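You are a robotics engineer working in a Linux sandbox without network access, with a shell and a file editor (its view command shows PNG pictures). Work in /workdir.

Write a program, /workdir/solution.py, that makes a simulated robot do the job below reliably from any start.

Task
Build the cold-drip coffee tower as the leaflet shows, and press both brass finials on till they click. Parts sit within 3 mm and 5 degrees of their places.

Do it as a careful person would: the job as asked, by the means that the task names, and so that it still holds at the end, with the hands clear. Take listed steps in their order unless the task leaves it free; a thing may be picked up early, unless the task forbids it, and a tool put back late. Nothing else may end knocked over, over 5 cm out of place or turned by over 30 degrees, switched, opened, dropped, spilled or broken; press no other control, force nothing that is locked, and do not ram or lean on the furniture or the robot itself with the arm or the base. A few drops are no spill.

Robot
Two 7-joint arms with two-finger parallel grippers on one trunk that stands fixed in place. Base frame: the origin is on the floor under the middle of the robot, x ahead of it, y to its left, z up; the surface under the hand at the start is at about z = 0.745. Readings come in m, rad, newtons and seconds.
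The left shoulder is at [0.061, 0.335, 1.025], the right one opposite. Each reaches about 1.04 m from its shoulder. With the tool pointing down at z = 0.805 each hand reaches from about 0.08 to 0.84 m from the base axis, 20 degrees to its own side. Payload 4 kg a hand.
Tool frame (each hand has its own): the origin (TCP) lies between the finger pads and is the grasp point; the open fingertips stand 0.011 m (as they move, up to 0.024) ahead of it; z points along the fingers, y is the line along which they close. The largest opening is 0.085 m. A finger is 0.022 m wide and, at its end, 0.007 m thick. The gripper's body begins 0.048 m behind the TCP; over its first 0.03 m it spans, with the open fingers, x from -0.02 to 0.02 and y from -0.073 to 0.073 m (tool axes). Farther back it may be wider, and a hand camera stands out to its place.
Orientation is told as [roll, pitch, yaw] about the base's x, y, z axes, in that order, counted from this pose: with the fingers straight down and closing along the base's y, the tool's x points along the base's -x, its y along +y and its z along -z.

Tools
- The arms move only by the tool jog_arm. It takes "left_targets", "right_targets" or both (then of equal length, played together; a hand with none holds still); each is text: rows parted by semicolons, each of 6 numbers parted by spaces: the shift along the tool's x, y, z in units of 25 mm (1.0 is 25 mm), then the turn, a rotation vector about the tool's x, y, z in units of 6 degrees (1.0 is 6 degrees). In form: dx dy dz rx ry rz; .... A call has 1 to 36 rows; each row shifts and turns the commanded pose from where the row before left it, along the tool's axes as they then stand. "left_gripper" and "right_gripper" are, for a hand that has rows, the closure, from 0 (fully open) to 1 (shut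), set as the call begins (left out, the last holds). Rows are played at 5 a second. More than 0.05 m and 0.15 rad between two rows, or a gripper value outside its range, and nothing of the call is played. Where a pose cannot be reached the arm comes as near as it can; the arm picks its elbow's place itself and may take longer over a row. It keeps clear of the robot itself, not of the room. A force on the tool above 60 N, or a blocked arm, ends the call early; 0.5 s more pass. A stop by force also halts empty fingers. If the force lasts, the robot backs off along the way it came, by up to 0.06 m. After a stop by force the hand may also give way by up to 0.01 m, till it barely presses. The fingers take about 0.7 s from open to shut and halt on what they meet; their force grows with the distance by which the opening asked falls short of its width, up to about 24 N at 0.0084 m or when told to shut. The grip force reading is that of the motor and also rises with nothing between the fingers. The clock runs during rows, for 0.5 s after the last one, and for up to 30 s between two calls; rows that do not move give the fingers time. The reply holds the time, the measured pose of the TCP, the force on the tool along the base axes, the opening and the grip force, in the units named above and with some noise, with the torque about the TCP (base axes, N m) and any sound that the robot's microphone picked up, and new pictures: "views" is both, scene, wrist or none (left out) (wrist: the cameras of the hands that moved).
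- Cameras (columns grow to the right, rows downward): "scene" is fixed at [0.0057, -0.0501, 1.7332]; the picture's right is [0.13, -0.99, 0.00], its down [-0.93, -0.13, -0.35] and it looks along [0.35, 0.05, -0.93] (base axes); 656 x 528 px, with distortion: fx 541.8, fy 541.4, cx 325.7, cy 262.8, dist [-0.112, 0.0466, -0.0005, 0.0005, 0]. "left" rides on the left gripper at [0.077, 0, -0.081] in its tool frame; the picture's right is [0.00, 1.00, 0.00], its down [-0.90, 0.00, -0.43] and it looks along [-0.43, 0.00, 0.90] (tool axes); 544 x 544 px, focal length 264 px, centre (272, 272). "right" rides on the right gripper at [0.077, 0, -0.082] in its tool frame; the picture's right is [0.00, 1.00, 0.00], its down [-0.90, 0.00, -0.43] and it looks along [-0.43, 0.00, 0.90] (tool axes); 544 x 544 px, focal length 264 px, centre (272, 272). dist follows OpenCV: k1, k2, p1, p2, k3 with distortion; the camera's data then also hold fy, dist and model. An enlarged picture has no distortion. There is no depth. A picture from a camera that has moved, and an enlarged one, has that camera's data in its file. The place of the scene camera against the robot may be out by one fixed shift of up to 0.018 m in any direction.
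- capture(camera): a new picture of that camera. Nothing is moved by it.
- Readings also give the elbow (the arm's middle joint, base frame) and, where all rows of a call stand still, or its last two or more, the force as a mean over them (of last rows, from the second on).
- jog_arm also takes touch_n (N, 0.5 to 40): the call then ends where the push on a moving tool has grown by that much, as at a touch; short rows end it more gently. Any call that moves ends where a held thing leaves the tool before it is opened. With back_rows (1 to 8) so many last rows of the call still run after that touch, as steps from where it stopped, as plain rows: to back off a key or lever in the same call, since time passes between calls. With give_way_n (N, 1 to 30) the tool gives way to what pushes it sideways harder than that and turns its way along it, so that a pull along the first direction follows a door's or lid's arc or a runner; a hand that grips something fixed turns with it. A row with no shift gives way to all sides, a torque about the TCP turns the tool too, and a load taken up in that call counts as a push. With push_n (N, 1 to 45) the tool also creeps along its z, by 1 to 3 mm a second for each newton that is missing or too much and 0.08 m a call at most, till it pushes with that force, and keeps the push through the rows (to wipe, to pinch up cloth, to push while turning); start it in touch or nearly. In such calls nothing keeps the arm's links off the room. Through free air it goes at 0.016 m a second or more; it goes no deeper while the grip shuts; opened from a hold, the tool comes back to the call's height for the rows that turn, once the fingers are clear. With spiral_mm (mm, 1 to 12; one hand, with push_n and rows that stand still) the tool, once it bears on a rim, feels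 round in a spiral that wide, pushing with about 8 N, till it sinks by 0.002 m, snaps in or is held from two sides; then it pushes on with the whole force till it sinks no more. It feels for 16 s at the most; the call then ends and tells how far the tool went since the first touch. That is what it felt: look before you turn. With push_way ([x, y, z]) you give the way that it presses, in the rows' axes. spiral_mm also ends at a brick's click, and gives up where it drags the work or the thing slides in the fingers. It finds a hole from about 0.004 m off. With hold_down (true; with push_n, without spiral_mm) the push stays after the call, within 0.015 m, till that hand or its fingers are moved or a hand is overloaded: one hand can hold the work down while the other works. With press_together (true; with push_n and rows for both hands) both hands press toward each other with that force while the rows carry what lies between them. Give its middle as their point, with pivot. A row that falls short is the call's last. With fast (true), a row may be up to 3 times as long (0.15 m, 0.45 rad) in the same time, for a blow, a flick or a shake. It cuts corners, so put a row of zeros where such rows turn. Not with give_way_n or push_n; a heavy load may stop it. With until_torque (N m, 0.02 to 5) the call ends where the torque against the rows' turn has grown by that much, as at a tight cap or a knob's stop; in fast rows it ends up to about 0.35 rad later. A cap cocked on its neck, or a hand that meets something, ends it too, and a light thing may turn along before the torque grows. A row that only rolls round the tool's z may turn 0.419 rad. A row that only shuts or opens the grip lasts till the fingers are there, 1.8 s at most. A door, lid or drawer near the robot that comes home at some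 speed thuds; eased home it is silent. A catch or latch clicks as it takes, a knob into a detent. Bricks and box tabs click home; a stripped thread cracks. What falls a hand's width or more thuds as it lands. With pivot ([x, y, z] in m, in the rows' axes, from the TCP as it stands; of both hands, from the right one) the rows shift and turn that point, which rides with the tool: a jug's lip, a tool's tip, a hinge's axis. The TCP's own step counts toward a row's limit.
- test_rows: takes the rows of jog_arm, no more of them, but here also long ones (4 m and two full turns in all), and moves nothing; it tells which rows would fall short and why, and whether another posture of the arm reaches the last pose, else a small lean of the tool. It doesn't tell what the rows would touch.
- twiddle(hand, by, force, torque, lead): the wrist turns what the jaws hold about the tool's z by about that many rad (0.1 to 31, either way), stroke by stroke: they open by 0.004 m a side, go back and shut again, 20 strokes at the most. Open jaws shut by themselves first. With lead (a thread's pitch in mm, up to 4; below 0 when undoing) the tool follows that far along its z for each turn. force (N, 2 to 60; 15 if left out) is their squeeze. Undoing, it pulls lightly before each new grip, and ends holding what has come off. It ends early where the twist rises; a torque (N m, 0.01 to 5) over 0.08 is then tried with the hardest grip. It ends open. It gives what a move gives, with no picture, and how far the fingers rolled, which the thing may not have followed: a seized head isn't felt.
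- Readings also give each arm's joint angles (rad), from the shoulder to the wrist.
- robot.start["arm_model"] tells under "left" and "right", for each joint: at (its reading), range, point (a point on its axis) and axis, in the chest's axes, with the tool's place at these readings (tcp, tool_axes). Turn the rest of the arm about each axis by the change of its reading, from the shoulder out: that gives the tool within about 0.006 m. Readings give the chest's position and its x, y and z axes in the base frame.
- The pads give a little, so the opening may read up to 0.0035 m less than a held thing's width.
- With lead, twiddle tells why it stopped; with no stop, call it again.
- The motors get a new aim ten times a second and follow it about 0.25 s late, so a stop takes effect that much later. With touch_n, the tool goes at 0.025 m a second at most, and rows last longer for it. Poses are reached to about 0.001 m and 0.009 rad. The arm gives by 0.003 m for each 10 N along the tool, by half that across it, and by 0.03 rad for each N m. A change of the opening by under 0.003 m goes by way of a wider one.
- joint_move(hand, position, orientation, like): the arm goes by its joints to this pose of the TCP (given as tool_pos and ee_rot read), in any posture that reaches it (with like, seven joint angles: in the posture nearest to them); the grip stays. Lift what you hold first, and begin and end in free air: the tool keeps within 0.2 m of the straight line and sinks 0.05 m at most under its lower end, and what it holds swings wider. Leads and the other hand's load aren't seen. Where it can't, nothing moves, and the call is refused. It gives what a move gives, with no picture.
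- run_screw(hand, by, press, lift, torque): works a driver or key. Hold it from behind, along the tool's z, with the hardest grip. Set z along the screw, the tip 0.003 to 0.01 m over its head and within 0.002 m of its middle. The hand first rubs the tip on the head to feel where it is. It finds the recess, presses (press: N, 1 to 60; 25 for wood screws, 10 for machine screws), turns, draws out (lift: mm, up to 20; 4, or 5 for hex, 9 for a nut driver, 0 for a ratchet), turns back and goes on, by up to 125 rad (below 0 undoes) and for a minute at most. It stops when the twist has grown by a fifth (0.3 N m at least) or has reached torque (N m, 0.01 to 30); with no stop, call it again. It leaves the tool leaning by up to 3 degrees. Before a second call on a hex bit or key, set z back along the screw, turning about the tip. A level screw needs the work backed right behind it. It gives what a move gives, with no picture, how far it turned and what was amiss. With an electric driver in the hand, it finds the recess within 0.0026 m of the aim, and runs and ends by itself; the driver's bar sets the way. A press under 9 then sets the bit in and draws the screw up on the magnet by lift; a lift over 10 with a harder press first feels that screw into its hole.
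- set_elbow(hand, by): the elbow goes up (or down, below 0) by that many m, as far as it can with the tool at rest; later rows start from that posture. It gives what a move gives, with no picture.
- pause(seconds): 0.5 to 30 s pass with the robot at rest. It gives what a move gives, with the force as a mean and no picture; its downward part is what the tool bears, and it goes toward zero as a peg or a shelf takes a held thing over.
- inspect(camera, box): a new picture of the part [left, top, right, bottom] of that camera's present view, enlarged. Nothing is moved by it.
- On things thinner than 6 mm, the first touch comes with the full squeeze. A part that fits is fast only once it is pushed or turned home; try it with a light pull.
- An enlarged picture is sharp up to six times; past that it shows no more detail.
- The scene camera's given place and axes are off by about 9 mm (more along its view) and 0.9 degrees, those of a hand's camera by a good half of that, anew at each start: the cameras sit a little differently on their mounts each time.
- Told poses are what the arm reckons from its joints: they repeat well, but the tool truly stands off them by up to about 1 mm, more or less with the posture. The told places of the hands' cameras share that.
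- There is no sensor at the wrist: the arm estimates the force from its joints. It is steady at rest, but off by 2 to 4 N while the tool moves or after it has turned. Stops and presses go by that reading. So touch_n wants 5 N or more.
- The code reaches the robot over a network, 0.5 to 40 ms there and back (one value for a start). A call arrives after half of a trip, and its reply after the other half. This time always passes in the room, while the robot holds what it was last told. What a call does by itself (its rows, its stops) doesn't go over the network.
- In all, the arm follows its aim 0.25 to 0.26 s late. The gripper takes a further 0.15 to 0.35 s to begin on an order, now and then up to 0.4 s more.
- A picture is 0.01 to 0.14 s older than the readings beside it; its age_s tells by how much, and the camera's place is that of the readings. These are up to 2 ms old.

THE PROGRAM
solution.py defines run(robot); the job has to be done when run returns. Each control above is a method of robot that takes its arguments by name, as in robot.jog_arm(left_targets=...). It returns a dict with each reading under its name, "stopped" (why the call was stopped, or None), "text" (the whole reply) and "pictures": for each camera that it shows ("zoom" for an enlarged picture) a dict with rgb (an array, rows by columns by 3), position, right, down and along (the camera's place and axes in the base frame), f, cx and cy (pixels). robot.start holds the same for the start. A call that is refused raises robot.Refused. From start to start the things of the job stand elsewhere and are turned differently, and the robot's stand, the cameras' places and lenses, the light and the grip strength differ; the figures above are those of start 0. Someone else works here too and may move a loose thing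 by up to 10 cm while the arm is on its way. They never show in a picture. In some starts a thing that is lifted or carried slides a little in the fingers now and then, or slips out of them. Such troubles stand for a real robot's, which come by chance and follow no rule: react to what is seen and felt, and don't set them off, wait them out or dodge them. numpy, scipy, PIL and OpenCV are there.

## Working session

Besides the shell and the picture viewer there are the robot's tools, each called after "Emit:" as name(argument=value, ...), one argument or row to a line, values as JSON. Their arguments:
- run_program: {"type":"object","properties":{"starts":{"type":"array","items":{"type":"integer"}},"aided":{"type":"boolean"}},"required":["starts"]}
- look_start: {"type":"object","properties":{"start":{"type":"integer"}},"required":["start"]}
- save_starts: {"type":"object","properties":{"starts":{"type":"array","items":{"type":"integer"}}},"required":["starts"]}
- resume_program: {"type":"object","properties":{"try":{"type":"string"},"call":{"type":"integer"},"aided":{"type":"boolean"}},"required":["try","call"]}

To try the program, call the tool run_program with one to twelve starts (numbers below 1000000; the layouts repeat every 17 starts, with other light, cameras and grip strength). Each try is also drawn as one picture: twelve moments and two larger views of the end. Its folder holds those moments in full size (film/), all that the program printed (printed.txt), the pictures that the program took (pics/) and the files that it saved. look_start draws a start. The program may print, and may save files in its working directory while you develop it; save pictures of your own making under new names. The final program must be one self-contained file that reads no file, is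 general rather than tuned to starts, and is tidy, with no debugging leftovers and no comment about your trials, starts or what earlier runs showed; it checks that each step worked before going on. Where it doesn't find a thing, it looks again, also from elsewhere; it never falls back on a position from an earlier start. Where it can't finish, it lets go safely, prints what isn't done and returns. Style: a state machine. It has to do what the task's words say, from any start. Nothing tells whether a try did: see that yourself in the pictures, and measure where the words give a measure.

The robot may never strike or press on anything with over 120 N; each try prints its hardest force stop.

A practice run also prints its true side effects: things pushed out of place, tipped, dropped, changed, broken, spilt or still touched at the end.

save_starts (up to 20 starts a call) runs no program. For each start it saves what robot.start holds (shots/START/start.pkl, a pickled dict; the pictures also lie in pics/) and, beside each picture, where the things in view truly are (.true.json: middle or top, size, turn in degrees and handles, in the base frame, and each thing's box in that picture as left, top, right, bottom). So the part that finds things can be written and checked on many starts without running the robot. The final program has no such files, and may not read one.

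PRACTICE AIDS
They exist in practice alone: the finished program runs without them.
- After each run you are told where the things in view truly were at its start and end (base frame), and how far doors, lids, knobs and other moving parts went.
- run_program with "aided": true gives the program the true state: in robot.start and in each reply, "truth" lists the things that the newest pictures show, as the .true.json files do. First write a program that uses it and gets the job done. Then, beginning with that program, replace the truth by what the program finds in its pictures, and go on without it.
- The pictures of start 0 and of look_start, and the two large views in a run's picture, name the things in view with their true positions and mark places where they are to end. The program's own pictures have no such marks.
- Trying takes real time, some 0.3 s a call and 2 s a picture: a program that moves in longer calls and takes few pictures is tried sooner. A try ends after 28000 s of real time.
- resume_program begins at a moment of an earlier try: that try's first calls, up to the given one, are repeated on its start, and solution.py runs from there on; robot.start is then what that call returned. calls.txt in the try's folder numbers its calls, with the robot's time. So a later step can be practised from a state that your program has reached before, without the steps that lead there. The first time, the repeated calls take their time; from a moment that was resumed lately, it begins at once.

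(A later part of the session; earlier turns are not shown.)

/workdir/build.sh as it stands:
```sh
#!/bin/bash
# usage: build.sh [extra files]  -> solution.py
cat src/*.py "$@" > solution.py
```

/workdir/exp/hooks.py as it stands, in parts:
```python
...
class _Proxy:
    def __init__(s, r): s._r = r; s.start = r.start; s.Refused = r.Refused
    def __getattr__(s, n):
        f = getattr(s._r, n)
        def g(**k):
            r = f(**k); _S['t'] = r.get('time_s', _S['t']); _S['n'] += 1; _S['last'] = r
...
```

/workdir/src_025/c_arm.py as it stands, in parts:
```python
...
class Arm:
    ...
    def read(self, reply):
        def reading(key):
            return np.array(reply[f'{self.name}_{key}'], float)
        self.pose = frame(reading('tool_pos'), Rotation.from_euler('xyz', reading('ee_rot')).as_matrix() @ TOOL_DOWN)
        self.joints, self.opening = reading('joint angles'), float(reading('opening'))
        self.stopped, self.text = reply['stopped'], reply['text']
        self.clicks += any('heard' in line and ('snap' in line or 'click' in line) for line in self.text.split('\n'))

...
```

```bash
cd /workdir && cat src/c_arm.py && cat src/i_hand.py && ls shots | head -30
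```

```text
# ---------------------------------------------------------------- arms

WIDEST = 0.085
HOME_JOINTS = np.array([0.0, -0.15, 0.0, 1.75, 0.0, 1.10, 0.0])
ROW_SHIFT, ROW_TURN, MOST_ROWS = 0.025, 6 * DEG, 36


def fingertip(opening):
    """How far the fingertips stand ahead of the TCP; the fingers swing on a parallelogram."""
    return np.sqrt(0.057 ** 2 - (opening / 2 - 0.005) ** 2) - 0.0325


def hand_spheres(opening, margin=0.0):
    """The hand's outline in the tool frame; all but the fingers' ends are grown by the margin."""
    half, tip = opening / 2, fingertip(opening)
    ends, body = [], []
    for side in (-1, 1):
        for x, y, back in itertools.product((-0.011, 0, 0.011), (0, 0.012), np.linspace(0, 0.036, 6)):
            ends.append((x, side * (half + y), tip - back, 0.0))
        knuckle = np.array([side * (half + 0.018), tip - 0.05])
        crank = np.array([side * (0.055 + 0.11 * opening), -0.075 - 0.24 * opening])
        inner_link = np.linspace((side * (half + 0.009), tip - 0.046), (side * 0.013, -0.088), 4)
        body += [(0, y, z, 0.014) for y, z in np.linspace(knuckle, crank, 4)]
        body += [(x, y, z, 0.008) for y, z in inner_link for x in (-0.012, 0.012)]
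        body += [(0, side * 0.022, z, 0.023) for z in (-0.072, -0.094)]
        body.append((0.06, side * 0.028, -0.165, 0.025))
    body += [(0, 0, -0.07, 0.022), (0.082, 0, -0.107, 0.025), (0.055, 0, -0.125, 0.013), (0.06, 0, -0.165, 0.025),
             (-0.044, 0, -0.098, 0.022), (-0.044, 0, -0.118, 0.022)]
    body += [(0.028 * np.cos(a), 0.028 * np.sin(a), -0.117, 0.013) for a in np.arange(8) * np.pi / 4]
    body += [(0, 0, z, 0.043) for z in np.linspace(-0.14, -0.27, 6)]
    return np.vstack([ends, np.array(body) + [0, 0, 0, margin]])


def hand_boxes(opening):
    """Boxes in the tool frame that cover what the hand's own camera sees of the hand."""
    half, tip = opening / 2, fingertip(opening)
    boxes = [box((-0.02, 0.02), (-0.044, 0.044), (-0.085, -0.048))]
    for side in (-1, 1):
        boxes += [box((-0.011, 0.011), (side * half, side * (half + 0.014)), (tip - 0.04, tip)),
                  box((-0.02, 0.02), (side * min(half, 0.013), side * (half + 0.035)), (-0.085, tip - 0.05)),
                  box((-0.02, 0.02), (side * half, side * (half + 0.028)), (tip - 0.06, tip - 0.037))]
    return boxes


def finger_pads(opening):
    """What the hand's camera sees clearly of each pad: its pale flank and the far edge of its inner face."""
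    half, tip = 500 * opening, 1000 * fingertip(opening)
    faces = [((11.69, 11.7), (1.6, 6.75), (-38.6, -4.5)), ((-10.3, -10.29), (0.14, 0.15), (-38.6, -6.6))]
    return Kind('finger pads', [Slab([x, np.sort(side * (half + np.array(y))), tip + np.array(z)], 'grey')
                                for x, y, z in faces for side in (-1, 1)])


class Chain:
    """The kinematics of one arm, for many postures at once."""
    LINK_RADII = np.array([0.06, 0.06, 0.06, 0.078, 0.055, 0.052, 0.052, 0.068])
    END_MARGINS = np.array([0.3, 0.15, 0.3, 0.05, 0.3, 0.05, 0.15])

    def __init__(self, model, chest):
        self.rest = np.array(model['at'])
        self.low, self.high = np.array(model['range']).T
        self.points = place(chest, model['point'])
        self.axes = unit(model['axis']) @ chest[:3, :3].T
        self.tool = chest @ frame(model['tcp'], turn(turn_of(np.array(model['tool_axes']).T)))
        self.cross = np.array([np.cross(np.eye(3), axis) for axis in self.axes])

    def forward(self, joints):
        """Tool poses, and a point on and the direction of each joint's axis."""
        count = len(joints)
        moved = np.tile(np.eye(4), (count, 1, 1))
        points, axes = np.empty((count, 7, 3)), np.empty((count, 7, 3))
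        for i, angle in enumerate((joints - self.rest).T[:, :, None, None]):
            points[:, i] = moved[:, :3, :3] @ self.points[i] + moved[:, :3, 3]
            axes[:, i] = moved[:, :3, :3] @ self.axes[i]
            spin = np.eye(3) + np.sin(angle) * self.cross[i] + (1 - np.cos(angle)) * (self.cross[i] @ self.cross[i])
            moved[:, :3, :3] = moved[:, :3, :3] @ spin
            moved[:, :3, 3] = points[:, i] - moved[:, :3, :3] @ self.points[i]
        return moved @ self.tool, points, axes

    def follow(self, joints, ways):
        """Postures along the ways (steps, rows, 4, 4) with the least joint motion, as the arm picks them.

        Also gives each posture's reserve: how far it stays from the joints' ends, from singular postures
        and from full stretch.
        """
        postures, reserves = [], []
        for goal in ways:
            for _ in range(3):
                tool, points, axes = self.forward(joints)
                error = np.hstack([goal[:, :3, 3] - tool[:, :3, 3],
                                   np.cross(tool[:, :3, :3], goal[:, :3, :3], axis=1).sum(2) / 2])
                rates = np.concatenate([np.cross(axes, tool[:, None, :3, 3] - points), axes], 2)
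                step = rates @ np.linalg.solve(rates.transpose(0, 2, 1) @ rates + 1e-5 * np.eye(6), error[..., None])
                joints = joints + np.clip(step[..., 0], -0.3, 0.3)
            to_ends = np.minimum(joints - self.low, self.high - joints) - self.END_MARGINS
            sines, cosines = np.sin(joints.T), np.cos(joints.T)
            to_locks = np.hypot([sines[5], sines[1], sines[1]], [cosines[4], cosines[2], sines[5]]) - 0.2
            reserve = np.min([to_ends.min(1), to_locks.min(0), joints[:, 3] - 0.3], 0)
            postures.append(joints)
            reserves.append(np.where(np.linalg.norm(error, axis=1) < 0.004, reserve, -1.0))
        return np.array(postures), np.array(reserves)

    def links(self, joints):
        """Centres of the spheres that cover upper arm, elbow, forearm and wrist."""
        points = self.forward(joints)[1]
        shoulder, elbow, wrist = points[:, 1], points[:, 3], points[:, 5]
        return np.stack([shoulder + s * (elbow - shoulder) for s in (0.4, 0.6, 0.8, 1)] +
                        [elbow + s * (wrist - elbow) for s in (0.25, 0.5, 0.75, 1)], 1)


class Arm:
    """One arm with its gripper: keeps the commanded pose and turns ways into rows."""

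    def __init__(self, robot, name):
        self.robot, self.name = robot, name
        start = robot.start
        self.chain = Chain(start['arm_model'][name], frame(start['chest position'], np.array(start['chest axes']).T))
        self.home = self.chain.forward(HOME_JOINTS[None])[0][0]
        self.shoulder = self.chain.points[1]
        self.side, self.clicks = np.sign(self.shoulder[1]), 0
        self.read(start)
        self.aim = self.pose

    def read(self, reply):
        def reading(key):
            return np.array(reply[f'{self.name}_{key}'], float)
        self.pose = frame(reading('tool_pos'), Rotation.from_euler('xyz', reading('ee_rot')).as_matrix() @ TOOL_DOWN)
        self.joints, self.opening = reading('joint angles'), float(reading('opening'))
        self.stopped, self.text = reply['stopped'], reply['text']
        self.clicks += any('heard' in line and ('snap' in line or 'click' in line) for line in self.text.split('\n'))

    def rows(self, poses):
        rows, last = [], self.aim
        for pose in poses:
            step = inverse(last) @ pose
            rows.append(' '.join(f'{v:.5f}' for v in (*step[:3, 3] / ROW_SHIFT, *turn_of(step[:3, :3]) / ROW_TURN)))
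            last = pose
        return {f'{self.name}_targets': '; '.join(rows)}

    def play(self, poses, **options):
        """Plays the poses as rows; False if the robot ended a call early."""
        for first in range(0, len(poses), MOST_ROWS):
            part = poses[first:first + MOST_ROWS]
            self.read(self.robot.jog_arm(**self.rows(part), **options))
            distance, angle = gap(part[-1], self.pose)
            self.aim = self.pose if self.stopped or distance > 0.0015 or angle > 0.012 else part[-1]
            if self.stopped:
                return False
        return True

    def move(self, waypoints, step=0.035, swing=0.12, rest=2, **options):
        poses = list(subdivide(self.aim, waypoints, step, swing))
        return self.play(poses + poses[-1:] * rest, **options)

    def grip(self, opening, rest=4):
        closure = float(np.clip(1 - opening / WIDEST, 0, 1))
        return self.play([self.aim] * rest, **{f'{self.name}_gripper': closure})

    def reaches(self, waypoints):
        """Whether the robot itself finds the way playable."""
        try:
            reply = self.robot.test_rows(**self.rows(subdivide(self.aim, waypoints, 1.0, 1.0)))
        except self.robot.Refused:
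            return False
        return 'fall short' not in reply['text']

    def swing(self, joints):
        """Goes by the joints to this posture."""
        pose = self.chain.forward(joints[None])[0][0]
        orientation = Rotation.from_matrix(pose[:3, :3] @ TOOL_DOWN).as_euler('xyz')
        self.read(self.robot.joint_move(hand=self.name, position=pose[:3, 3].tolist(),
                                        orientation=orientation.tolist(), like=joints.tolist()))
        self.aim = pose if gap(pose, self.pose)[0] < 0.0015 else self.pose

    def solids(self, joints=None):
        """This arm as an obstacle for the other one, as it stands or in the given posture."""
        (tool,), (points,), _ = self.chain.forward((self.joints if joints is None else joints)[None])
        camera, tip = place(tool, [(0.05, 0, -0.13), (0, 0, -0.05)])
        return [rod_between(points[1], points[3], 0.045), rod_between(points[3], points[5], 0.07),
                rod_between(points[5], tip, 0.075), rod_between(camera, tip, 0.06)]


# ---------------------------------------------------------------- a hand and its camera

SIGHT = unit([-0.17, 0, 0.985])


class Hand(Pilot):
    """An arm that also looks: at the table, at the tower and at the part that it holds."""

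    def __init__(self, arm, other):
        super().__init__(arm, other)
        self.lens = Lens()
        self.whole = View(arm.robot.start['pictures'][arm.name], self.lens, arm.pose, arm.opening)
        self.mount = inverse(arm.pose) @ self.whole.told

    def shoot(self, points=None):
        """A view of the part of the picture that holds the points, or of all of it."""
        size = min(self.whole.free.shape)
        corners = np.array([[0, 0], [size, size]])
        if points is not None:
            camera = self.arm.pose @ self.mount @ self.lens.seat
            corners = self.whole.pixels(place(inverse(camera), points)).clip(0, size)
        half = int(np.clip(np.ptp(corners, axis=0).max() / 2, size / 12, size / 2))
        column, row = ((corners.min(0) + corners.max(0)) / 2).clip(half, size - half).astype(int).tolist()
        reply = self.arm.robot.inspect(camera=self.arm.name, box=[column - half, row - half, column + half, row + half])
        return View(reply['pictures']['zoom'], self.lens, self.arm.pose, self.arm.opening)

    def study_fingers(self):
        """Finds from the finger pads where the camera really sits on its mount."""
        self.arm.grip(0.05)
        self.lens.seat = np.eye(4)
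        view = self.shoot(place(self.arm.pose, cube(0, np.array([0.02, 0.05, 0.035])))).unmasked()
        pads, shifts = finger_pads(self.arm.opening), np.arange(-0.014, 0.015, 0.004)

        def best_of(starts, reaches):
            return max((fit(pads, [view], lambda values, _: inverse(view.told @ nudge(values)) @ view.tool,
                            [0.007, 0.007, 0.01] + [0.004] * 3, reaches, (), start) for start in starts),
                       key=lambda result: result[1])
        values, _ = best_of(itertools.product(shifts, shifts, (-0.008, 0.008), *[(0,)] * 3), (0.002, 0.001, 0.0005))
        along_fingers = np.r_[self.mount[2, :3], 0, 0, 0]
        values, _ = best_of(values + np.arange(-0.02, 0.021, 0.002)[:, None] * along_fingers, (0.001, 0.0005, 0.0003))
        values, support = best_of([values], (0.0005, 0.0003, 0.0002))
        self.lens.seat = nudge(values)
        self.arm.grip(WIDEST)
        if support < 0.6:
            raise Setback(f'the {self.arm.name} camera does not show the fingers clearly')

    def viewpoint(self, target, heading, lean, distance):
        axes = tool_axes(heading * DEG, lean * DEG)
        return frame(target - axes @ (self.mount[:3, 3] + distance * SIGHT), axes)

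    def face(self, target, heading, lean, distance, subject=None):
        """Goes to where the camera sees the target from about this side (degrees); False if there is no such place.

        The hand stays over all loose parts, and prefers places from which nothing hides the subject.
        """
        choices = itertools.product(range(-165, 181, 15), range(0, 81, 10), (0, 0.04, 0.09, 0.15))
        wishes = sorted((abs(aside) / 60 + abs(slant - lean) / 15 + back / 0.06, heading + aside, slant, back)
                        for aside, slant, back in choices)[:250]
        costs = np.array([wish[0] for wish in wishes])
        poses = np.array([self.viewpoint(target, toward, slant, distance + back) for _, toward, slant, back in wishes])
        spheres, solids = self.spheres(), self.obstacles()
        centres = carried(poses, spheres)
        high = (centres[..., 2] - spheres[:, 3]).min(1) > self.world.ceiling() + 0.01
        clear = high & (clearance(solids, centres, spheres[:, 3]) > 0.02)
        slack = self.slack_from_home(poses[clear][:, None], solids)
        order = np.argsort(costs[clear] + 2 * (1 - slack) + 99 * (slack < 0.1))[:min(30, (slack >= 0.1).sum())]
        poses, costs = poses[clear][order], (costs[clear] + 2 * (1 - slack))[order]
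        if subject is not None:
            blockers, skin = self.world.opaque([subject]), place(subject.pose, subject.kind.skin[::3]) + UP * 0.001
            costs += [5 * blocked(blockers, skin, place(pose, self.mount[:3, 3])).mean() for pose in poses]
        return any(self.travel(pose) for pose in poses[np.argsort(costs)[:4]])

    def holds(self, kind):
        return -0.005 < self.arm.opening - WAISTS[kind].width / 1000 < 0.003

    def expect_load(self):
        if not self.holds(self.load.kind):
            raise Setback(f'the {self.load.kind.name} slipped out of the fingers')

    def fits(self, pose):
        """Whether the hand has room to stand at the pose and to let go there."""
        spheres = hand_spheres(gape(self.load.kind), 0.002)
        return clearance(self.obstacles(), carried(pose[None], spheres), spheres[:, 3])[0] > 0

    def find_load(self, view, leeway):
        """The pose of the load in the view; it may have slid down in the fingers, and by about the leeway aside.

        Where that does not bear it out, it is sought wherever it may have slid or swung between the pads.
        """
        kind, tool, view = self.load.kind, view.tool, view.unmasked()
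        closing = unit(tool[:3, 1] * (1, 1, 0))
        level = frame(tool[:3, 3], np.column_stack([np.cross(closing, UP), closing, UP]))
        blockers = self.world.opaque([self.load]) + [solid.moved(tool) for solid in hand_boxes(self.arm.opening)]

        def slid(ahead, drop, swing):
            return level @ nudge((ahead, 0, -drop, 0, swing, 0)) @ inverse(level) @ tool @ self.hold

        def worth(pose, tolerance=0.0006):
            verdict = judge(Thing(kind, pose), [view], blockers, tolerance)
            return verdict.edges - 0.6 * max(0.0, 0.45 - verdict.colours)

        def attempt(start, leeway, rise):
            def pose(values):
                return level @ nudge(values) @ inverse(level) @ start
            spread = np.minimum(leeway * np.array([1, 1, 5, 5, 10, 5]), (1, 0.0005, rise, 0.005, 0.05, 0.005))
            values, _ = fit(kind, [view], lambda values, _: inverse(view.pose) @ pose(values),
                            spread, (0.6 * leeway + 0.001, 0.0015, 0.001, 0.0005, 0.0003), blockers)
            return worth(pose(values)), pose(values), values[2]
        tries = [attempt(slid(0, 0, 0), leeway, 0.0005)]
        for drop in (0.004, 0.009, 0.015):
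            score, pose, rise = attempt(slid(0, drop, 0), leeway, 0.003)
            if rise < drop - 0.0015:
                tries.append((score - 2 * drop - 0.02, pose))
        if max(entry[0] for entry in tries) < 0.55:
            drops = np.arange(-0.005, min(0.6 * kind.height, 0.06), 0.005)
            starts = [slid(*way) for way in itertools.product((-0.007, 0, 0.007), drops, np.arange(-24, 25, 8) * DEG)]
            starts.sort(key=lambda start: -worth(start, 0.0015))
            for start in starts[:16]:
                score, pose, _ = attempt(start, 0.004, 0.003)
                tries.append((score - 0.18, pose))
        return max(tries, key=lambda entry: entry[0])[1]

    def gauge(self, berth, bearers, leeway):
        """Measures in one picture how the load stands to the bearers of its berth.

        Gives the tool's pose at which the load would lie in the berth. As the bearers may stand a little off within
        their own play, also gives the level shift from there to the load's proper place over the foot.
        """
        self.expect_load()
        load, world, tool = self.load, self.world, self.arm.pose
        skin = np.vstack([place(pose, load.kind.skin) for pose in (tool @ self.hold, berth.pose)])
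        view = self.shoot(np.vstack([cube(point, 0.012) for point in skin[::5]] + [cube(berth.pose[:3, 3], 0.05)]))
        load.pose = self.find_load(view, leeway)
        self.hold = inverse(tool) @ load.pose

        def seated():
            return inverse(view.drift) @ aligned(load.kind, berth.pose, view.drift @ load.pose) @ inverse(self.hold)
        firm = [thing for thing in world.fixtures() if thing.kind in FIRM]
        anchor(view, firm, world.opaque([world.leaflet, *firm]))
        proper, view.drift = seated(), np.eye(4)
        anchor(view, world.fixtures(), load.opaque())
        if bearers:
            anchor(view, bearers, world.opaque(bearers), (0.0012, 0.0008, 0.0005, 0.0003), (6e-4, 6e-4, 4e-4), 1e-4)
        return seated(), (proper - seated())[:3, 3] * (1, 1, 0)
0
1
10
11
12
13
14
15
16
2
3
4
5
6
7
8
9
```

```bash
cd /workdir && cat src/h_grasps.py && sed -n 1,220p src/f_world.py
```

```text
# ---------------------------------------------------------------- grasps

@dataclass
class Waist:
    """Where a kind is gripped (mm): its width there, the stretch that is so wide, and the best height and lean."""
    width: float
    low: float
    high: float
    best: float
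    lean: float


WAISTS = {CARAFE: Waist(60, 20, 66, 48, 55), SHELF: Waist(56, 0, 10, 5, 15),
          DARK_PILLAR: Waist(24, 30, 125, 85, 55), PALE_PILLAR: Waist(24, 25, 100, 65, 55),
          BREWER: Waist(52, 34, 74, 52, 45), SPREADER: Waist(14, 9, 22, 16, 30), FINIAL: Waist(22, 0, 20, 11, 30),
          TANK: Waist(60, 36, 119, 70, 60), LID: Waist(60, 7, 19, 13, 30), VALVE: Waist(18, 96, 112, 104, 45)}
GAPE, STANDOFF, HOVER, FINGER_MARGIN = 0.012, 0.06, 0.025, 0.0012


@dataclass(eq=False)
class Grasp:
    """The tool's pose in the part's frame; grasps of one attitude (lean, camera above) differ by a shift alone."""
    tool: np.ndarray
    attitude: tuple = ()
    cost: float = 0.0


@functools.cache
def grasps_of(kind):
    """Lists of the kind's grasps, one for each attitude; lists and grasps run from the best on."""
    waist = WAISTS[kind]
    width, span = waist.width / 1000, waist.high - waist.low
    tip, body = fingertip(width), hand_spheres(width, 0.003)
    body = body[body[:, 3] > 0]
    line = np.arange(waist.low + 0.25, waist.high, 0.5)
    if span < 25:
        heights, shallowness = np.arange(waist.low - 4, waist.high + 5, 2), 40
    else:
        heights, shallowness = np.linspace(waist.low + 12, waist.high - 12, 5), 120
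    families = []
    for lean, above in itertools.product(np.arange(0, 181, 7.5).tolist(), (True, False)):
        axes, family = tool_axes(np.pi / 2, lean * DEG, above), []
        for depth, height in itertools.product((0.002, 0.006, 0.011, 0.017), heights):
            tool = frame(UP * height / 1000 + (depth - tip) * axes[:, 2], axes)
            across, _, ahead = place(inverse(tool), np.outer(line / 1000, UP)).T
            touched = line[(np.abs(across) < 0.0095) & (ahead < tip - 0.0015) & (ahead > tip - 0.035)]
            if len(touched) >= 10 and clearance(kind.solids, carried(tool[None], body), body[:, 3])[0] > 0:
                cost = (abs(lean - waist.lean) / 30 + (0 if above else 1.5) + abs(touched.mean() - waist.best) / 25 +
                        4 * max(0, 1 - len(touched) / 2 / min(span, 22)) + shallowness * (0.017 - depth))
                family.append(Grasp(tool, (lean, above), cost))
        families.append(sorted(family, key=lambda grasp: grasp.cost))
    return sorted(filter(None, families), key=lambda family: family[0].cost)


def gape(kind):
    return WAISTS[kind].width / 1000 + GAPE


def standoff(tool):
    return shifted(tool, -STANDOFF * tool[:3, 2])


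@dataclass(eq=False)
class Berth:
    """A pose of a part, and how far it has to rise from there to come free."""
    pose: np.ndarray
    depth: float


class Site:
    """A berth at which one hand takes or leaves a part: finds how the hand can stand there for a grasp."""

    def __init__(self, pilot, thing, berth):
        self.pilot, self.thing, self.berth = pilot, thing, berth
        pose, self.lift = berth.pose, berth.depth + HOVER
        turns = np.arange(0, 360, 15 if thing.kind.round else 180) * DEG
        if abs(pose[2, 2]) < 0.8 and thing.kind.round:
            turns = np.arctan2(pose[2, 1], pose[2, 0]) + np.array([-100, -90, -80, 80, 90, 100]) * DEG
        self.turned = np.array([pose @ frame(axes=turn(UP * angle)) for angle in turns])
        middle = place(pose, UP * thing.kind.height / 2)
        self.all = pilot.world.solids([thing]) + TRUNK + pilot.other.solids(HOME_JOINTS)
        self.solids = [solid for solid in self.all if solid.distance(middle) < 0.4]
        self.own = [solid.moved(pose) for solid in thing.kind.solids]
        self.opened = hand_spheres(gape(thing.kind), BODY_MARGIN)
        self.shut = hand_spheres(gape(thing.kind) - GAPE, BODY_MARGIN)
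        self.eases, self.stands = {}, {}

    def ease(self, grasp):
        """The turns of the part about its axis at which the arm has slack with this attitude, and their costs."""
        if grasp.attitude not in self.eases:
            tools = self.turned @ grasp.tool
            sound = (np.abs(tools[:, 2, 1]) < 0.4) & (tools[:, 2, 2] < 0.3)
            stations = [[shifted(tool, UP * self.lift), tool, standoff(tool)] for tool in tools[sound]]
            slack = self.pilot.slack_from_home(stations, self.all)
            across = -self.pilot.arm.side * (tools[sound, 1, 3] - 0.12 * tools[sound, 1, 2])
            costs = 3 * (1 - slack) ** 2 + 3 * np.abs(tools[sound, 2, 1]) + 15 * np.maximum(across - 0.08, 0)
            self.eases[grasp.attitude] = self.turned[sound][slack > 0.03], costs[slack > 0.03]
        return self.eases[grasp.attitude]

    def finger_room(self, family):
        """For each grasp of a family: the most room that the fingertips have at any turn."""
        tools = (self.ease(family[0])[0] @ np.array([grasp.tool for grasp in family])[:, None]).reshape(-1, 4, 4)
        tips = self.shut[self.shut[:, 2] == self.shut[:, 2].max()]
        return clearance(self.solids, carried(tools, tips), tips[:, 3], 0.015).reshape(len(family), -1).max(1)

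    def options(self, grasp):
        """Costs and tool poses of the clear ways to stand with this grasp, the best first."""
        if grasp not in self.stands:
            self.stands[grasp] = self.find_options(grasp)
        return self.stands[grasp]

    def find_options(self, grasp):
        turned, costs = self.ease(grasp)
        tools, room = turned @ grasp.tool, np.full(len(costs), 0.015)
        checks = [(self.shut, self.solids, 0, 0)]
        checks += [(self.opened, self.solids + self.own, back, 0) for back in (0, 0.015, 0.035, STANDOFF)]
        checks += [(self.shut, self.solids, 0, up) for up in np.arange(0.02, self.lift + 0.01, 0.02)]
        for spheres, solids, back, up in checks:
            poses = tools.copy()
            poses[:, :3, 3] += UP * up - back * poses[:, :3, 2]
            room = np.minimum(room, clearance(solids, carried(poses, spheres), spheres[:, 3], 0.015))
            clear = room > FINGER_MARGIN
            tools, room, costs = tools[clear], room[clear], costs[clear]
            if not clear.any():
                return []
        body = self.opened[self.opened[:, 3] > 0]
        body_room = np.maximum(clearance(self.solids, carried(tools, body), body[:, 3], 0.04), 0.004)
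        costs = costs + 0.003 / room + 0.02 / body_room
        return [(costs[i], tools[i]) for i in np.argsort(costs)]


@dataclass
class Transfer:
    """How one hand takes a part and where it leaves it, with the tool's poses at both berths."""
    cost: float
    hand: Pilot
    thing: Thing
    grasp: Grasp
    source: Berth
    goal: Berth
    take: np.ndarray
    leave: np.ndarray


def best_transfer(source, goal, limit=np.inf, barred=()):
    """The cheapest grasp that suits both sites and costs less than the limit, or None."""
    best = None
    for family in grasps_of(source.thing.kind):
        least = family[0].cost + 1.4
        for site in (source, goal):
            least += site.ease(family[0])[1].min(initial=np.inf) if least < limit else 0
        if least >= limit or (source.pilot, source.thing, family[0].attitude) in barred:
            continue
        rooms = np.array([source.finger_room(family), goal.finger_room(family)])
        merit = np.array([grasp.cost for grasp in family]) + (0.003 / np.maximum(rooms, 1e-6)).sum(0)
        hopeful = (family[i] for i in np.argsort(merit)
                   if rooms[:, i].min() > FINGER_MARGIN and least - family[0].cost + family[i].cost < limit)
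        for grasp in itertools.islice((grasp for grasp in hopeful if goal.options(grasp) and source.options(grasp)), 4):
            (taking, take), (leaving, leave) = source.options(grasp)[0], goal.options(grasp)[0]
            if grasp.cost + taking + leaving < limit:
                limit = grasp.cost + taking + leaving
                best = Transfer(limit, source.pilot, source.thing, grasp, source.berth, goal.berth, take, leave)
    return best


def cheapest_transfer(pairs, limit=np.inf, barred=()):
    best = None
    for source, goal in pairs:
        best = best_transfer(source, goal, best.cost if best else limit, barred) or best
    return best


def free_spots(world, thing, side, count):
    """Level places on one side of the table with much room round them, where the thing can be put down."""
    points = place(world.board.pose, grid((-0.1, 0.22), sorted((side * 0.2, side * 0.54)), 0.02))
    points[:, 2] = ground(world, points + UP * 0.04)
    rim = ring((0, 0), thing.kind.extent + 0.015, 0, 0.02)[0]
    points = points[np.all([ground(world, points + offset + UP * 0.04) == points[:, 2] for offset in rim], 0)]
    others = [solid for solid in world.solids([thing]) if solid.distance(world.board.pose[:3, 3]) > 0.001]
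    room = clearance(others, points[:, None] + UP * np.array([[0.03], [0.1]]), np.zeros(2), 0.2)
    worth, spots = room - 0.2 * np.linalg.norm(points[:, :2] - (0.45, side * 0.42), axis=1), []
    for index in np.argsort(-worth):
        apart = all(np.linalg.norm(points[index] - spot) > 0.1 for spot in spots)
        if len(spots) < count and apart and room[index] > thing.kind.extent + 0.015:
            spots.append(points[index])
    return spots


def detour(hands, thing, source, goal, barred):
    """A transfer that puts the thing down in such a way that it can be taken to its goal from there, or None."""
    world, kind = hands[0].world, thing.kind
    sources = [Site(hand, thing, source) for hand in hands]
    for hand in sorted(hands, key=lambda hand: np.linalg.norm(hand.arm.home[:3, 3] - thing.middle())):
        final, best, limit = Site(hand, thing, goal), None, np.inf
        for spot, tilt in itertools.product(free_spots(world, thing, hand.arm.side, 2), STEADY_RESTS[kind]):
            turns, height = rest_turns(kind, tilt)
            for axes in turns[::max(1, len(turns) // 8)]:
                berth = Berth(posed(kind, spot + UP * height, axes), 0.005)
                site = Site(hand, thing, berth)
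                onward = best_transfer(site, final, limit - 2)
                pairs = ((start, site if start.pilot is hand else Site(start.pilot, thing, berth)) for start in sources)
                first = onward and cheapest_transfer(pairs, limit - onward.cost, barred)
                if first:
                    best, limit = first, first.cost + onward.cost
        if best:
            return best
    return None


# ---------------------------------------------------------------- the work place and ways through it

TRUNK = [box((-0.25, 0.19), (-0.47, 0.47), (0.5, 0.77)), drum(0.11, 0.7, 1.75, -0.09, 0.0),
         box((-0.25, 0.06), (-0.2, 0.2), (1.55, 1.9))]
ROOM = [box((-0.21, 0.62), (-0.67, 0.67), (-0.1, 0.0)), box((-1, 1), (-1.0, -0.64), (-1, 2)),
        box((0.58, 1.0), (-1, 1), (-1, 2))]
LINK_MARGIN, BODY_MARGIN, LOAD_MARGIN, WAY_MARGIN = 0.025, 0.005, 0.008, 0.012
SAG = 0.04  # how far a part may slide down in the fingers on its way


class World:
    """What is known of the table: the board, the foot, and all things (these two and the leaflet among them)."""

    def __init__(self, board, foot, leaflet):
        self.board, self.foot, self.leaflet = self.things = [board, foot, leaflet]

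    def solids(self, without=()):
        room = [solid.moved(self.board.pose) for solid in ROOM]
        return room + [solid for thing in self.things if thing not in without for solid in thing.solids()]

    def opaque(self, without=()):
        return [solid for thing in self.things if thing not in without for solid in thing.opaque()]

    def parts(self, built):
        return [thing for thing in self.things[3:] if thing.built == built]

    def fixtures(self):
        return [self.foot, self.board] + self.parts(built=True)

    def ceiling(self):
        """The height that no loose part reaches, wherever it may be."""
        return self.board.pose[2, 3] + 0.165


class Pilot:
    """Finds and drives clear ways for one arm, with or without a part in its hand."""

    def __init__(self, arm, other):
        self.arm, self.other, self.world = arm, other, None
        self.load, self.hold = None, None
        self.trail = []

    def obstacles(self, without=()):
        return self.world.solids((self.load, *without)) + self.other.solids() + TRUNK

    def spheres(self):
        spheres = hand_spheres(self.arm.opening, BODY_MARGIN)
        if self.load is None:
            return spheres
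        skin = place(self.hold, self.load.kind.skin)
        return np.vstack([spheres, np.column_stack([skin, np.full(len(skin), LOAD_MARGIN)])])

    def slack(self, joints, ways, solids):
        """How freely the arm passes each pose of the ways (steps, rows): 1 is ample, under 0 is too tight."""
        chain = self.arm.chain
        postures, reserves = chain.follow(joints, ways)
        room = clearance(solids, chain.links(postures.reshape(-1, 7)), chain.LINK_RADII, 0.15).reshape(reserves.shape)
        column = drum(0.06, 0.7, self.arm.shoulder[2] + 0.05, *self.arm.shoulder[:2])
        own = np.min([column.distance(ways[..., :3, 3] - back * ways[..., :3, 2]) for back in (0, 0.1, 0.2, 0.31)], 0)
        return np.min([reserves / 0.45, (room - LINK_MARGIN) / 0.1, (own - 0.1) / 0.1, np.ones_like(own)], 0)

    def slack_from_home(self, stations, solids):
        """For rows of poses that are passed in turn: the least slack when the arm comes from home."""
        stations = np.asarray(stations)
        if not len(stations):
            return np.zeros(0)
        lead = np.stack([between(self.arm.home, pose, np.arange(1, 11) / 10) for pose in stations[:, 0]], 1)
        joints = self.arm.chain.follow(np.tile(HOME_JOINTS, (len(stations), 1)), lead)[0][-1]
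        return self.slack(joints, stations.transpose(1, 0, 2, 3), solids).min(0)

    def route_slack(self, routes, solids):
        """The least slack on each route from here on; a tight spot at the very start does not count."""
        ways = [subdivide(self.arm.aim, [self.arm.aim, *route], 0.035, 0.14) for route in routes]
        steps = np.arange(max(map(len, ways)))
        ways = np.stack([way[np.minimum(steps, len(way) - 1)] for way in ways], 1)
        slack = self.slack(np.tile(self.arm.joints, (len(routes), 1)), ways, solids)
        allowance = np.maximum(0, 0.1 - slack[0]) * (steps < 8)[:, None]
        return (slack + allowance).min(0)

    def routes(self, goal):
        start, home = self.arm.aim, self.arm.home
        top = max(start[2, 3], goal[2, 3])

        def raised(pose, height):
            return shifted(pose, UP * max(0.0, height - pose[2, 3]))

        def backed(pose, height):
            return raised(shifted(pose, -0.07 * pose[:3, 2]), height)
        routes = [[goal]]
        for height, (leave, enter) in itertools.product(top + np.array([0, 0.06, 0.14, 0.25]),
                                                        itertools.product((raised, backed), repeat=2)):
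            first, last = leave(start, height), enter(goal, height)
            routes += [[first, last, goal], [first, raised(home, height), last, goal]]
            if leave is enter:
                routes.append([first, frame((first[:3, 3] + last[:3, 3]) / 2, home[:3, :3]), last, goal])
        if goal is home and len(self.trail) < 20:
            routes.append(self.trail[::-1] + [home])
        return routes

    def skimming(self, way, solids, spheres):
        """The area by which a way runs too low.

        An empty hand keeps over the loose parts, as one may have been moved; a load keeps room to sag.
        """
        centres, radii = carried(way[1:], spheres), spheres[:, 3]
        if self.load is None:
            under = self.world.ceiling() - (centres[..., 2] - radii).min(1)
        else:
            skin = slice(-len(self.load.kind.skin), None)
            under = 3 * (WAY_MARGIN - clearance(solids, centres[:, skin] - UP * SAG, radii[skin], WAY_MARGIN))
        return np.maximum(under, 0) @ np.linalg.norm(np.diff(way[:, :2, 3], axis=0), axis=1)

    def scraping(self, route, solids, spheres):
        """By how much any spot of hand or load comes too near to something, and nearer than at the route's ends."""
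        centres, radii = carried(subdivide(self.arm.aim, [self.arm.aim, *route], 0.004, 0.02), spheres), spheres[:, 3]
        tight = clearance(solids, centres, radii, 0.003) < 0.003
        tight[[0, -1]] = True
        gaps = clearance(solids, centres[tight].reshape(-1, 1, 3), np.zeros(1), 0.06).reshape(-1, len(radii)) - radii
        return max(0.0, (np.minimum(gaps[[0, -1]].min(0), 0.003) - 0.001 - gaps).max())

    def find_route(self, goal, then=()):
        """The best clear route to the goal after which the poses in then are still in reach, or None."""
        solids, spheres, start = self.obstacles(), self.spheres(), self.arm.aim

        def room(poses):
            return clearance(solids, carried(poses, spheres), spheres[:, 3], 0.04)

        def toll(gaps, way, route):
            scrape = self.scraping(route, solids, spheres) if gaps.min() < WAY_MARGIN else 0.0
            return len(way) + 150 * (0.04 - gaps).sum() + 5000 * self.skimming(way, solids, spheres) + 50000 * scrape
        least = min(WAY_MARGIN, room(np.array([start, goal])).min() - 0.002)
        ways = sorted(((subdivide(start, route, 0.02, 0.1), route) for route in self.routes(goal)),
                      key=lambda pair: len(pair[0]))
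        options = []
        for first in range(0, len(ways), 6):
            batch = [(room(way), way, route) for way, route in ways[first:first + 6]]
            clear = [entry for entry in batch if entry[0].min() >= least]
            slacks = self.route_slack([[*route, *then] for *_, route in clear], solids) if clear else []
            options += [(toll(*entry) + 60 * (1 - slack), entry[2]) for entry, slack in zip(clear, slacks) if slack > 0]
            if options and min(cost for cost, _ in options) < len(ways[min(first + 6, len(ways) - 1)][0]) + 30:
                break
        options.sort(key=lambda option: option[0])
        return next((route for _, route in options[:5] if self.arm.reaches([*route, *then])), None)

    def drive(self, route, then=()):
        """Follows the route in short stretches; False as soon as the real posture makes the rest too tight."""
        way, solids = list(subdivide(self.arm.aim, route, 0.035, 0.12)), self.obstacles()
        self.trail += [self.arm.aim, *route[:-1]]
        while way:
            slack = self.route_slack([[*way, *then]], solids)[0]
            if slack < -0.1:
                return False
            count = 30 if slack > 0.8 else 6
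            stretch, way = way[:count], way[count:]
            if not self.arm.play(stretch + ([] if way else stretch[-1:] * 2)):
                raise Setback(f'the {self.arm.name} arm was stopped on its way: {self.arm.stopped}')
        return True

    def travel(self, goal, then=(), by_home=True):
        """Goes to the goal, if need be by way of the home posture; False if there is no way."""
        for _ in range(3):
            route = self.find_route(goal, then)
            if route is not None and self.drive(route, then):
                return True
            if route is None:
                if not by_home or self.at_home():
                    break
                self.go_home()
        return False

    def at_home(self):
        return np.abs(self.arm.joints - HOME_JOINTS).max() < 0.15

    def go_home(self):
        if not self.at_home() and not self.travel(self.arm.home, by_home=False):
            self.escape()
        if not self.at_home():
            self.unwind()
        self.trail = []

    def unwind(self):
        """Goes by the joints to the home posture; a way that the robot finds too sweeping is taken in pieces."""
        arm = self.arm
        try:
            arm.swing(HOME_JOINTS)
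        except arm.robot.Refused:
            if self.unwinding(arm.joints, self.obstacles(), self.spheres())[0] < 0.02:
                raise
            for joints in np.linspace(arm.joints, HOME_JOINTS, 7)[1:]:
                arm.swing(joints)

    def unwinding(self, joints, solids, spheres):
        """Of the way by the joints from this posture home: the least room for hand and arm, and the tool's sweep."""
        chain, shares = self.arm.chain, np.linspace(0, 1, 16)
        postures = joints + shares[:, None] * (HOME_JOINTS - joints)
        tools = chain.forward(postures)[0]
        room = min(clearance(solids, carried(tools, spheres), spheres[:, 3], 0.12).min(),
                   clearance(solids, chain.links(postures), chain.LINK_RADII, 0.12).min() + 0.04)
        return room, np.linalg.norm((tools - between(tools[0], tools[-1], shares))[:, :3, 3], axis=1).max()

    def escape(self):
        """Where no route leads home: gets into free air, from where the arm can go on by its joints."""
        solids, spheres, start, home = self.obstacles(), self.spheres(), self.arm.aim, self.arm.home
        routes = []
        for back, height, share, twist in itertools.product((0, 0.06, 0.14), (1.05, 1.2), (0, 0.5, 1), (0, 0.5)):
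            aside = shifted(start, -back * start[:3, 2])
            high = shifted(aside, UP * max(0.04, height - aside[2, 3]))
            end = frame(high[:3, 3] + share * (home[:3, 3] - high[:3, 3]), between(start, home, [twist])[0, :3, :3])
            routes.append([aside, between(aside, high, [0.6])[0], end])
        worth = []
        for route, slack in zip(routes, self.route_slack(routes, solids)):
            way = subdivide(start, route, 0.02, 0.12)
            room = clearance(solids, carried(way, spheres), spheres[:, 3], 0.03)[2:].min()
            postures, _ = self.arm.chain.follow(self.arm.joints[None], way[:, None])
            onward, sweep = self.unwinding(postures[-1, 0], solids, spheres)
            worth.append(min(room / 0.02, 0.3 + 2 * slack, onward / 0.07, 1) + 0.1 * slack + onward - 0.5 * sweep)
        best = np.argmax(worth)
        self.arm.move(routes[best], **({} if worth[best] > 0.7 else {'step': 0.01, 'touch_n': 12}))
```

```bash
cd /workdir && python3 - <<'E'
s=open('exp/hooks.py').read()
s=s.replace("def __init__(s, r): s._r = r; s.start = r.start; s.Refused = r.Refused",
"""def __init__(s, r):
        s._r = r; s.start = dict(r.start); s.Refused = r.Refused
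        if 'left' not in s.start['pictures'] or 'right' not in s.start['pictures']:
            s.start['pictures'] = {c: r.capture(camera=c)['pictures'][c] for c in ('left', 'right')}""")
open('exp/hooks.py','w').write(s)
E
./build.sh exp/hooks.py
```

```text
(no output)
```

Emit:
resume_program(
  try="025_start111",
  call=226,
  aided=true,
)

```text
start 111: the program ran to its end; ended at 1646 s after 708 calls; force stops 0; side effects: none; picture: runs/028_start111/film.png
truly, at the start (base frame, m): carafe middle [0.437, 0.078, 0.807], turned 8.0 degrees; long dark pillar middle [0.54, 0.145, 0.832], turned -90.0 degrees; short pale pillar middle [0.54, -0.235, 0.82], turned -90.0 degrees; tower shelf middle [0.335, 0.05, 0.774], turned -90.0 degrees; long dark pillar middle [0.54, 0.085, 0.832], turned -90.0 degrees; short pale pillar middle [0.54, -0.295, 0.82], turned -90.0 degrees; tower shelf middle [0.335, -0.2, 0.774], turned -90.0 degrees; short brew cylinder middle [0.522, 0.291, 0.782], turned -108.0 degrees; drip spreader middle [0.335, 0.231, 0.77], turned 77.0 degrees; tall water tank middle [0.677, -0.439, 0.774], turned 67.0 degrees; tank lid middle [0.468, -0.411, 0.766], turned 77.0 degrees; drip valve rod middle [0.335, -0.365, 0.816], turned -90.0 degrees; brass finial middle [0.266, -0.26, 0.756], turned 92.0 degrees; brass finial middle [0.457, -0.216, 0.769], turned 73.0 degrees; beige parts board middle [0.435, -0.075, 0.8], turned -90.0 degrees; slate foot middle [0.495, -0.075, 0.775], turned -90.0 degrees
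truly, at the end (base frame, m): carafe middle [0.495, -0.074, 0.827], turned 144.0 degrees; long dark pillar middle [0.495, -0.149, 0.852], turned 162.0 degrees; short pale pillar middle [0.496, -0.15, 0.975], turned -101.0 degrees; tower shelf middle [0.496, -0.074, 0.907], turned -90.0 degrees; long dark pillar middle [0.495, 0.0, 0.852], turned 134.0 degrees; short pale pillar middle [0.495, 0.0, 0.975], turned 179.0 degrees; tower shelf middle [0.496, -0.074, 1.017], turned 90.0 degrees; short brew cylinder middle [0.495, -0.075, 0.925], turned -124.0 degrees; drip spreader middle [0.495, -0.075, 0.968], turned 137.0 degrees; tall water tank middle [0.497, -0.074, 1.057], turned 71.0 degrees; tank lid middle [0.496, -0.074, 1.119], turned -123.0 degrees; drip valve rod middle [0.496, -0.074, 1.09], turned -151.0 degrees; brass finial middle [0.496, -0.15, 1.035], turned -8.0 degrees; brass finial middle [0.495, 0.0, 1.035], turned 73.0 degrees
1399 Setback: the right arm was stopped on its way: stopped in row 6 (right hand): the held thing left the tool; the commanded pose is now the measured one
1646 The tower is built and both finials clicked.
```

```bash
cd /workdir && cat runs/028_start111/log.txt | cut -c1-260 | head -75
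```

```text
    0 WAKE call 0
  406 ORIENT call 6
  428   calibrate 0.67 [496.  -73.8 756.7]
  443   calibrate 0.67 [494.1 -74.1 756.9]
  462   calibrate 0.72 [499.9 -73.2 757.4]
  480   calibrate 0.62 [497.3 -75.2 756.9]
  480 SURVEY call 75
  480     weak long dark pillar [6, 5, 7, 3, 2] 0.14 0.05 0.81
  480     weak long dark pillar [6, 4, 5, 7, 2] 0.14 0.04 0.84
  480   search cpu 44 10 ['carafe', 'long dark pillar', 'long dark pillar', 'short brew cylinder', 'drip spreader', 'brass finial', 'brass finial', 'tall water tank', 'tank lid'] [('drip spreader', [0.333, 0.23, 0.774], 1), ('long dark pillar', [0.416, 0.114, 
  480   found [('carafe', [0.496, -0.074, 0.829], 0), ('long dark pillar', [0.416, 0.114, 0.778], 84), ('long dark pillar', [0.496, 0.0, 0.853], 0), ('short brew cylinder', [0.52, 0.292, 0.782], 0), ('drip spreader', [0.333, 0.23, 0.774], 1), ('brass finial', 
  480 PLAN 0 carafe [0.496, -0.074, 0.828] right (52.5, True) cost 3.6 135/52 135/52 bearers 1 cpu 4 call 75
  517   identify #21 0.27 tilt 3
  517   confirm False [-0.9  0.5  6.2] err [0.2 0.4 7.3] tilt 3/0
  517 PLAN 0 carafe [0.495, -0.074, 0.834] right (45.0, True) cost 3.8 134/48 135/45 bearers 1 cpu 4 call 81
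  524   identify #23 0.24 tilt 4
  524   confirm True [ 0.2 -0.1  0.1] err [0.4 0.3 7.4] tilt 3/0
  529   identify #24 0.15 tilt 1
  529   confirm False [ 0.1 -0.2 -3.4] err [0.3 0.1 3.9] tilt 0/0
  529 PLAN 0 carafe [0.495, -0.074, 0.831] right (52.5, True) cost 3.6 134/52 135/52 bearers 1 cpu 4 call 90
  537   identify #26 0.27 tilt 3
  537   confirm False [0.1 0.3 3.2] err [0.4 0.5 7.1] tilt 3/0
  537 PLAN 0 carafe [0.495, -0.074, 0.834] right (45.0, True) cost 3.8 134/48 135/45 bearers 1 cpu 4 call 95
  545   identify #28 0.26 tilt 3
  545   confirm True [-0.  -0.1  0.1] err [0.3 0.4 7.2] tilt 3/0
  549   identify #29 0.16 tilt 1
  549   confirm False [-0.1 -0.2 -3.4] err [0.3 0.3 3.7] tilt 0/0
  549 PLAN 0 carafe [0.495, -0.074, 0.831] right (52.5, True) cost 3.6 134/52 135/52 bearers 1 cpu 4 call 104
  558   identify #31 0.28 tilt 3
  558   confirm False [0.1 0.1 3.4] err [0.4 0.4 7.2] tilt 3/0
  558 PLAN 0 carafe [0.495, -0.074, 0.834] right (45.0, True) cost 3.8 134/48 135/45 bearers 1 cpu 4 call 109
  565   identify #33 0.27 tilt 3
  565   confirm True [-0.  -0.1 -0.1] err [0.4 0.4 7.1] tilt 3/0
  570   identify #34 0.16 tilt 1
  570   confirm True [-0.1 -0.2 -3.5] err [0.3 0.2 3.7] tilt 0/0
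  579   gauge #35 slid [-0.7 -0.6  0.1] 0.1 deg drift [-0.7  0.6 -0. ] trim [0. 0.] to go [  1.4   0.6 -69.7] err [ 1.  -0.8  2.1] tilt 0/0
  586   gauge #36 slid [-0.1 -0.4 -0.1] 0.0 deg drift [-0.3  0.7  0.3] trim [-0.3  0.4] to go [-0.5  0.4 -9.7] err [ 0.5 -1.7  1.8] tilt 0/0
  594   down [-0.2  0.1  2.1] F [-1.1  1.   0.3] open 59.5 
  597   misfit carafe [37] 0.20 [0.1 0.8 0.5] 0.3 err [ 0.7 -0.6  0.4] tilt 0/0
  597 PLAN 1 long dark pillar [0.495, 0.001, 0.852] left (52.5, True) cost 2.4 -104/52 -104/52 bearers 1 cpu 1 call 131
  615   identify #39 0.35 tilt 0
  615   confirm True [-0.1 -0.5  1. ] err [0.3 0.6 1.4] tilt 0/0
  620   identify #40 0.39 tilt 0
  620   confirm True [-0.2 -0.9  0.1] err [0.2 0.2 0.5] tilt 0/0
  630   gauge #41 slid [-1.1  0.7  0.3] 0.6 deg drift [ 0.5 -2.  -0.6] trim [ 0.  -0.2] to go [  0.8   1.8 -81.3] err [-0.6  2.6  1.3] tilt 1/1
  634   gauge #42 slid [ 0.1 -0.4  0.4] 0.1 deg drift [ 1.1 -1.2 -1.1] trim [ 0.1 -0.2] to go [ -1.1  -0.5 -19.8] err [-0.5  2.1  2.3] tilt 0/0
  641   down [-0.3 -0.3  1. ] F [-1.1 -0.3  1.1] open 23.6 
  644   misfit long dark pillar [43] 0.42 [-0.3  0.8  1.2] 0.2 err [0.6 0.4 0.4] tilt 0/0
  644 PLAN 2 long dark pillar [0.415, 0.113, 0.776] right (52.5, True) cost 6.9 -28/31 90/52 bearers 1 cpu 8 call 161
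  667   identify #45 0.45 tilt 87
  667   confirm False [ 1.1  0.3 -7.5] err [ 0.2  0.3 -7.5] tilt 90/84
  667 PLAN 2 long dark pillar [0.416, 0.113, 0.768] left (75.0, False) cost 10.4 -29/14 0/74 bearers 1 cpu 6 call 173
  686   identify #47 0.43 tilt 84
  686   confirm True [-1.9 -0.2  0.1] err [-1.7  0.1 -7.5] tilt 90/84
  691   identify #48 0.36 tilt 82
  691   confirm True [-1.9 -0.2  0.1] err [-1.7  0.1 -7.5] tilt 90/84
  712   gauge #49 slid [-6.1  1.5 -0.3] 1.7 deg drift [ 2.1 -2.7  1. ] trim [ 0.9 -1.8] to go [  4.3   0.9 -81.7] err [1.3 2.  0.5] tilt 2/6
  715   gauge #50 slid [-0.2 -0.4 -0. ] 0.2 deg drift [ 2.4 -1.7  0.4] trim [1.2 0.1] to go [  0.2  -0.6 -19.7] err [ 0.3  1.7 -0.3] tilt 0/4
  720   down [-0.9 -0.8 14.4] F [-1.6 -0.1  1.7] open 23.6 
  722   gauge #51 slid [-2.2  0.2 -0. ] 2.0 deg drift [ 2.7 -1.4  0.7] trim [1.3 0.3] to go [  2.2  -0.3 -41.6] err [-1.3  2.   0.6] tilt 2/4
  724   gauge #52 slid [-0.3  0.   0.2] 0.2 deg drift [ 2.3 -2.   0.4] trim [1.1 0. ] to go [  0.9   0.4 -19.5] err [-1.4  2.1  0.6] tilt 0/2
  732   down [-0.6 -0.4  1. ] F [1.4 1.5 0.1] open 23.6 
  735   misfit long dark pillar [53] 0.28 [ 0.9 -0.7 -0.3] 0.5 err [0.8 0.4 0.4] tilt 0/0
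  735 PLAN 3 tower shelf [0.332, 0.05, 0.774] right (15.0, True) cost 2.0 95/15 90/15 bearers 2 cpu 3 call 211
  756   identify #55 0.33 tilt 0
  756   confirm True [0.  0.2 0.1] err [-1.5 -0.7 -0.3] tilt 0/0
  760   identify #56 0.35 tilt 0
  760   confirm True [0.  0.2 0.1] err [-1.5 -0.7 -0.4] tilt 0/0
  772   gauge #57 slid [-1.3 -0.4  0.3] 0.3 deg drift [-1.8 -0.8 -0.2] trim [-0. -0.] to go [  3.3  -0.8 -89. ] err [1.1 0.  1.1] tilt 0/0
  776   gauge #58 slid [ 0.  -0.1  0. ] 0.1 deg drift [-1.4 -0.4  0.2] trim [0. 0.] to go [ -0.9   0.1 -30.9] err [ 0.9 -0.2  1.6] tilt 0/0
  785   down [-0.3  1.5  2.1] F [ 0.1 -0.1  0.7] open 56.1 
  789   misfit tower shelf [59] 0.51 [ 0.1 -0.   1.5] 0.4 err [ 0.7 -0.6 -0.1] tilt 0/0
  789 PLAN 4 short brew cylinder [0.521, 0.293, 0.782] left (37.5, True) cost 2.5 -74/37 -89/37 bearers 1 cpu 3 call 242
  803   identify #61 0.51 tilt 0
  803   confirm True [-0.3 -1.5  0.1] err [-1.8  0.4 -0.4] tilt 0/0
```

```bash
cd /workdir && ls runs/025_start111/pics/*.png | tr '\n' ' ' | sed 's#runs/025_start111/pics/##g'; python3 - <<'E'
import cv2,glob,numpy as np
fs=sorted(glob.glob('runs/025_start111/pics/*zoom.png'))[-24:]
ims=[cv2.resize(cv2.imread(f),(300,300),interpolation=cv2.INTER_AREA) for f in fs]
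for im,f in zip(ims,fs): cv2.putText(im,f.split('/')[-1][:3],(5,20),0,0.7,(0,0,255),2)
cv2.imwrite('/tmp/m.png',np.vstack([np.hstack(ims[i:i+6]) for i in range(0,24,6)]))
E
```

```text
000_left.png 000_right.png 000_scene.png 010_zoom.png 014_zoom.png 017_zoom.png 018_zoom.png 022_zoom.png 025_zoom.png 028_zoom.png 032_zoom.png 036_zoom.png 040_zoom.png 043_zoom.png 049_zoom.png 059_zoom.png 062_zoom.png 067_zoom.png 071_zoom.png 075_zoom.png 078_zoom.png 082_zoom.png 090_zoom.png 095_zoom.png 096_zoom.png 107_zoom.png 119_zoom.png 121_zoom.png 127_zoom.png 132_zoom.png 133_zoom.png 137_zoom.png 149_zoom.png 151_zoom.png 157_zoom.png 162_zoom.png 163_zoom.png 173_zoom.png 191_zoom.png 194_zoom.png 204_zoom.png 207_zoom.png 214_zoom.png 217_zoom.png 220_zoom.png 223_zoom.png 229_zoom.png 232_zoom.png 237_zoom.png 241_zoom.png 250_zoom.png 251_zoom.png 262_zoom.png 263_zoom.png 267_zoom.png 278_zoom.png 279_zoom.png 289_zoom.png 290_zoom.png 294_zoom.png 305_zoom.png 306_zoom.png 316_zoom.png 317_zoom.png 321_zoom.png 332_zoom.png 333_zoom.png 343_zoom.png 344_zoom.png 348_zoom.png 
```

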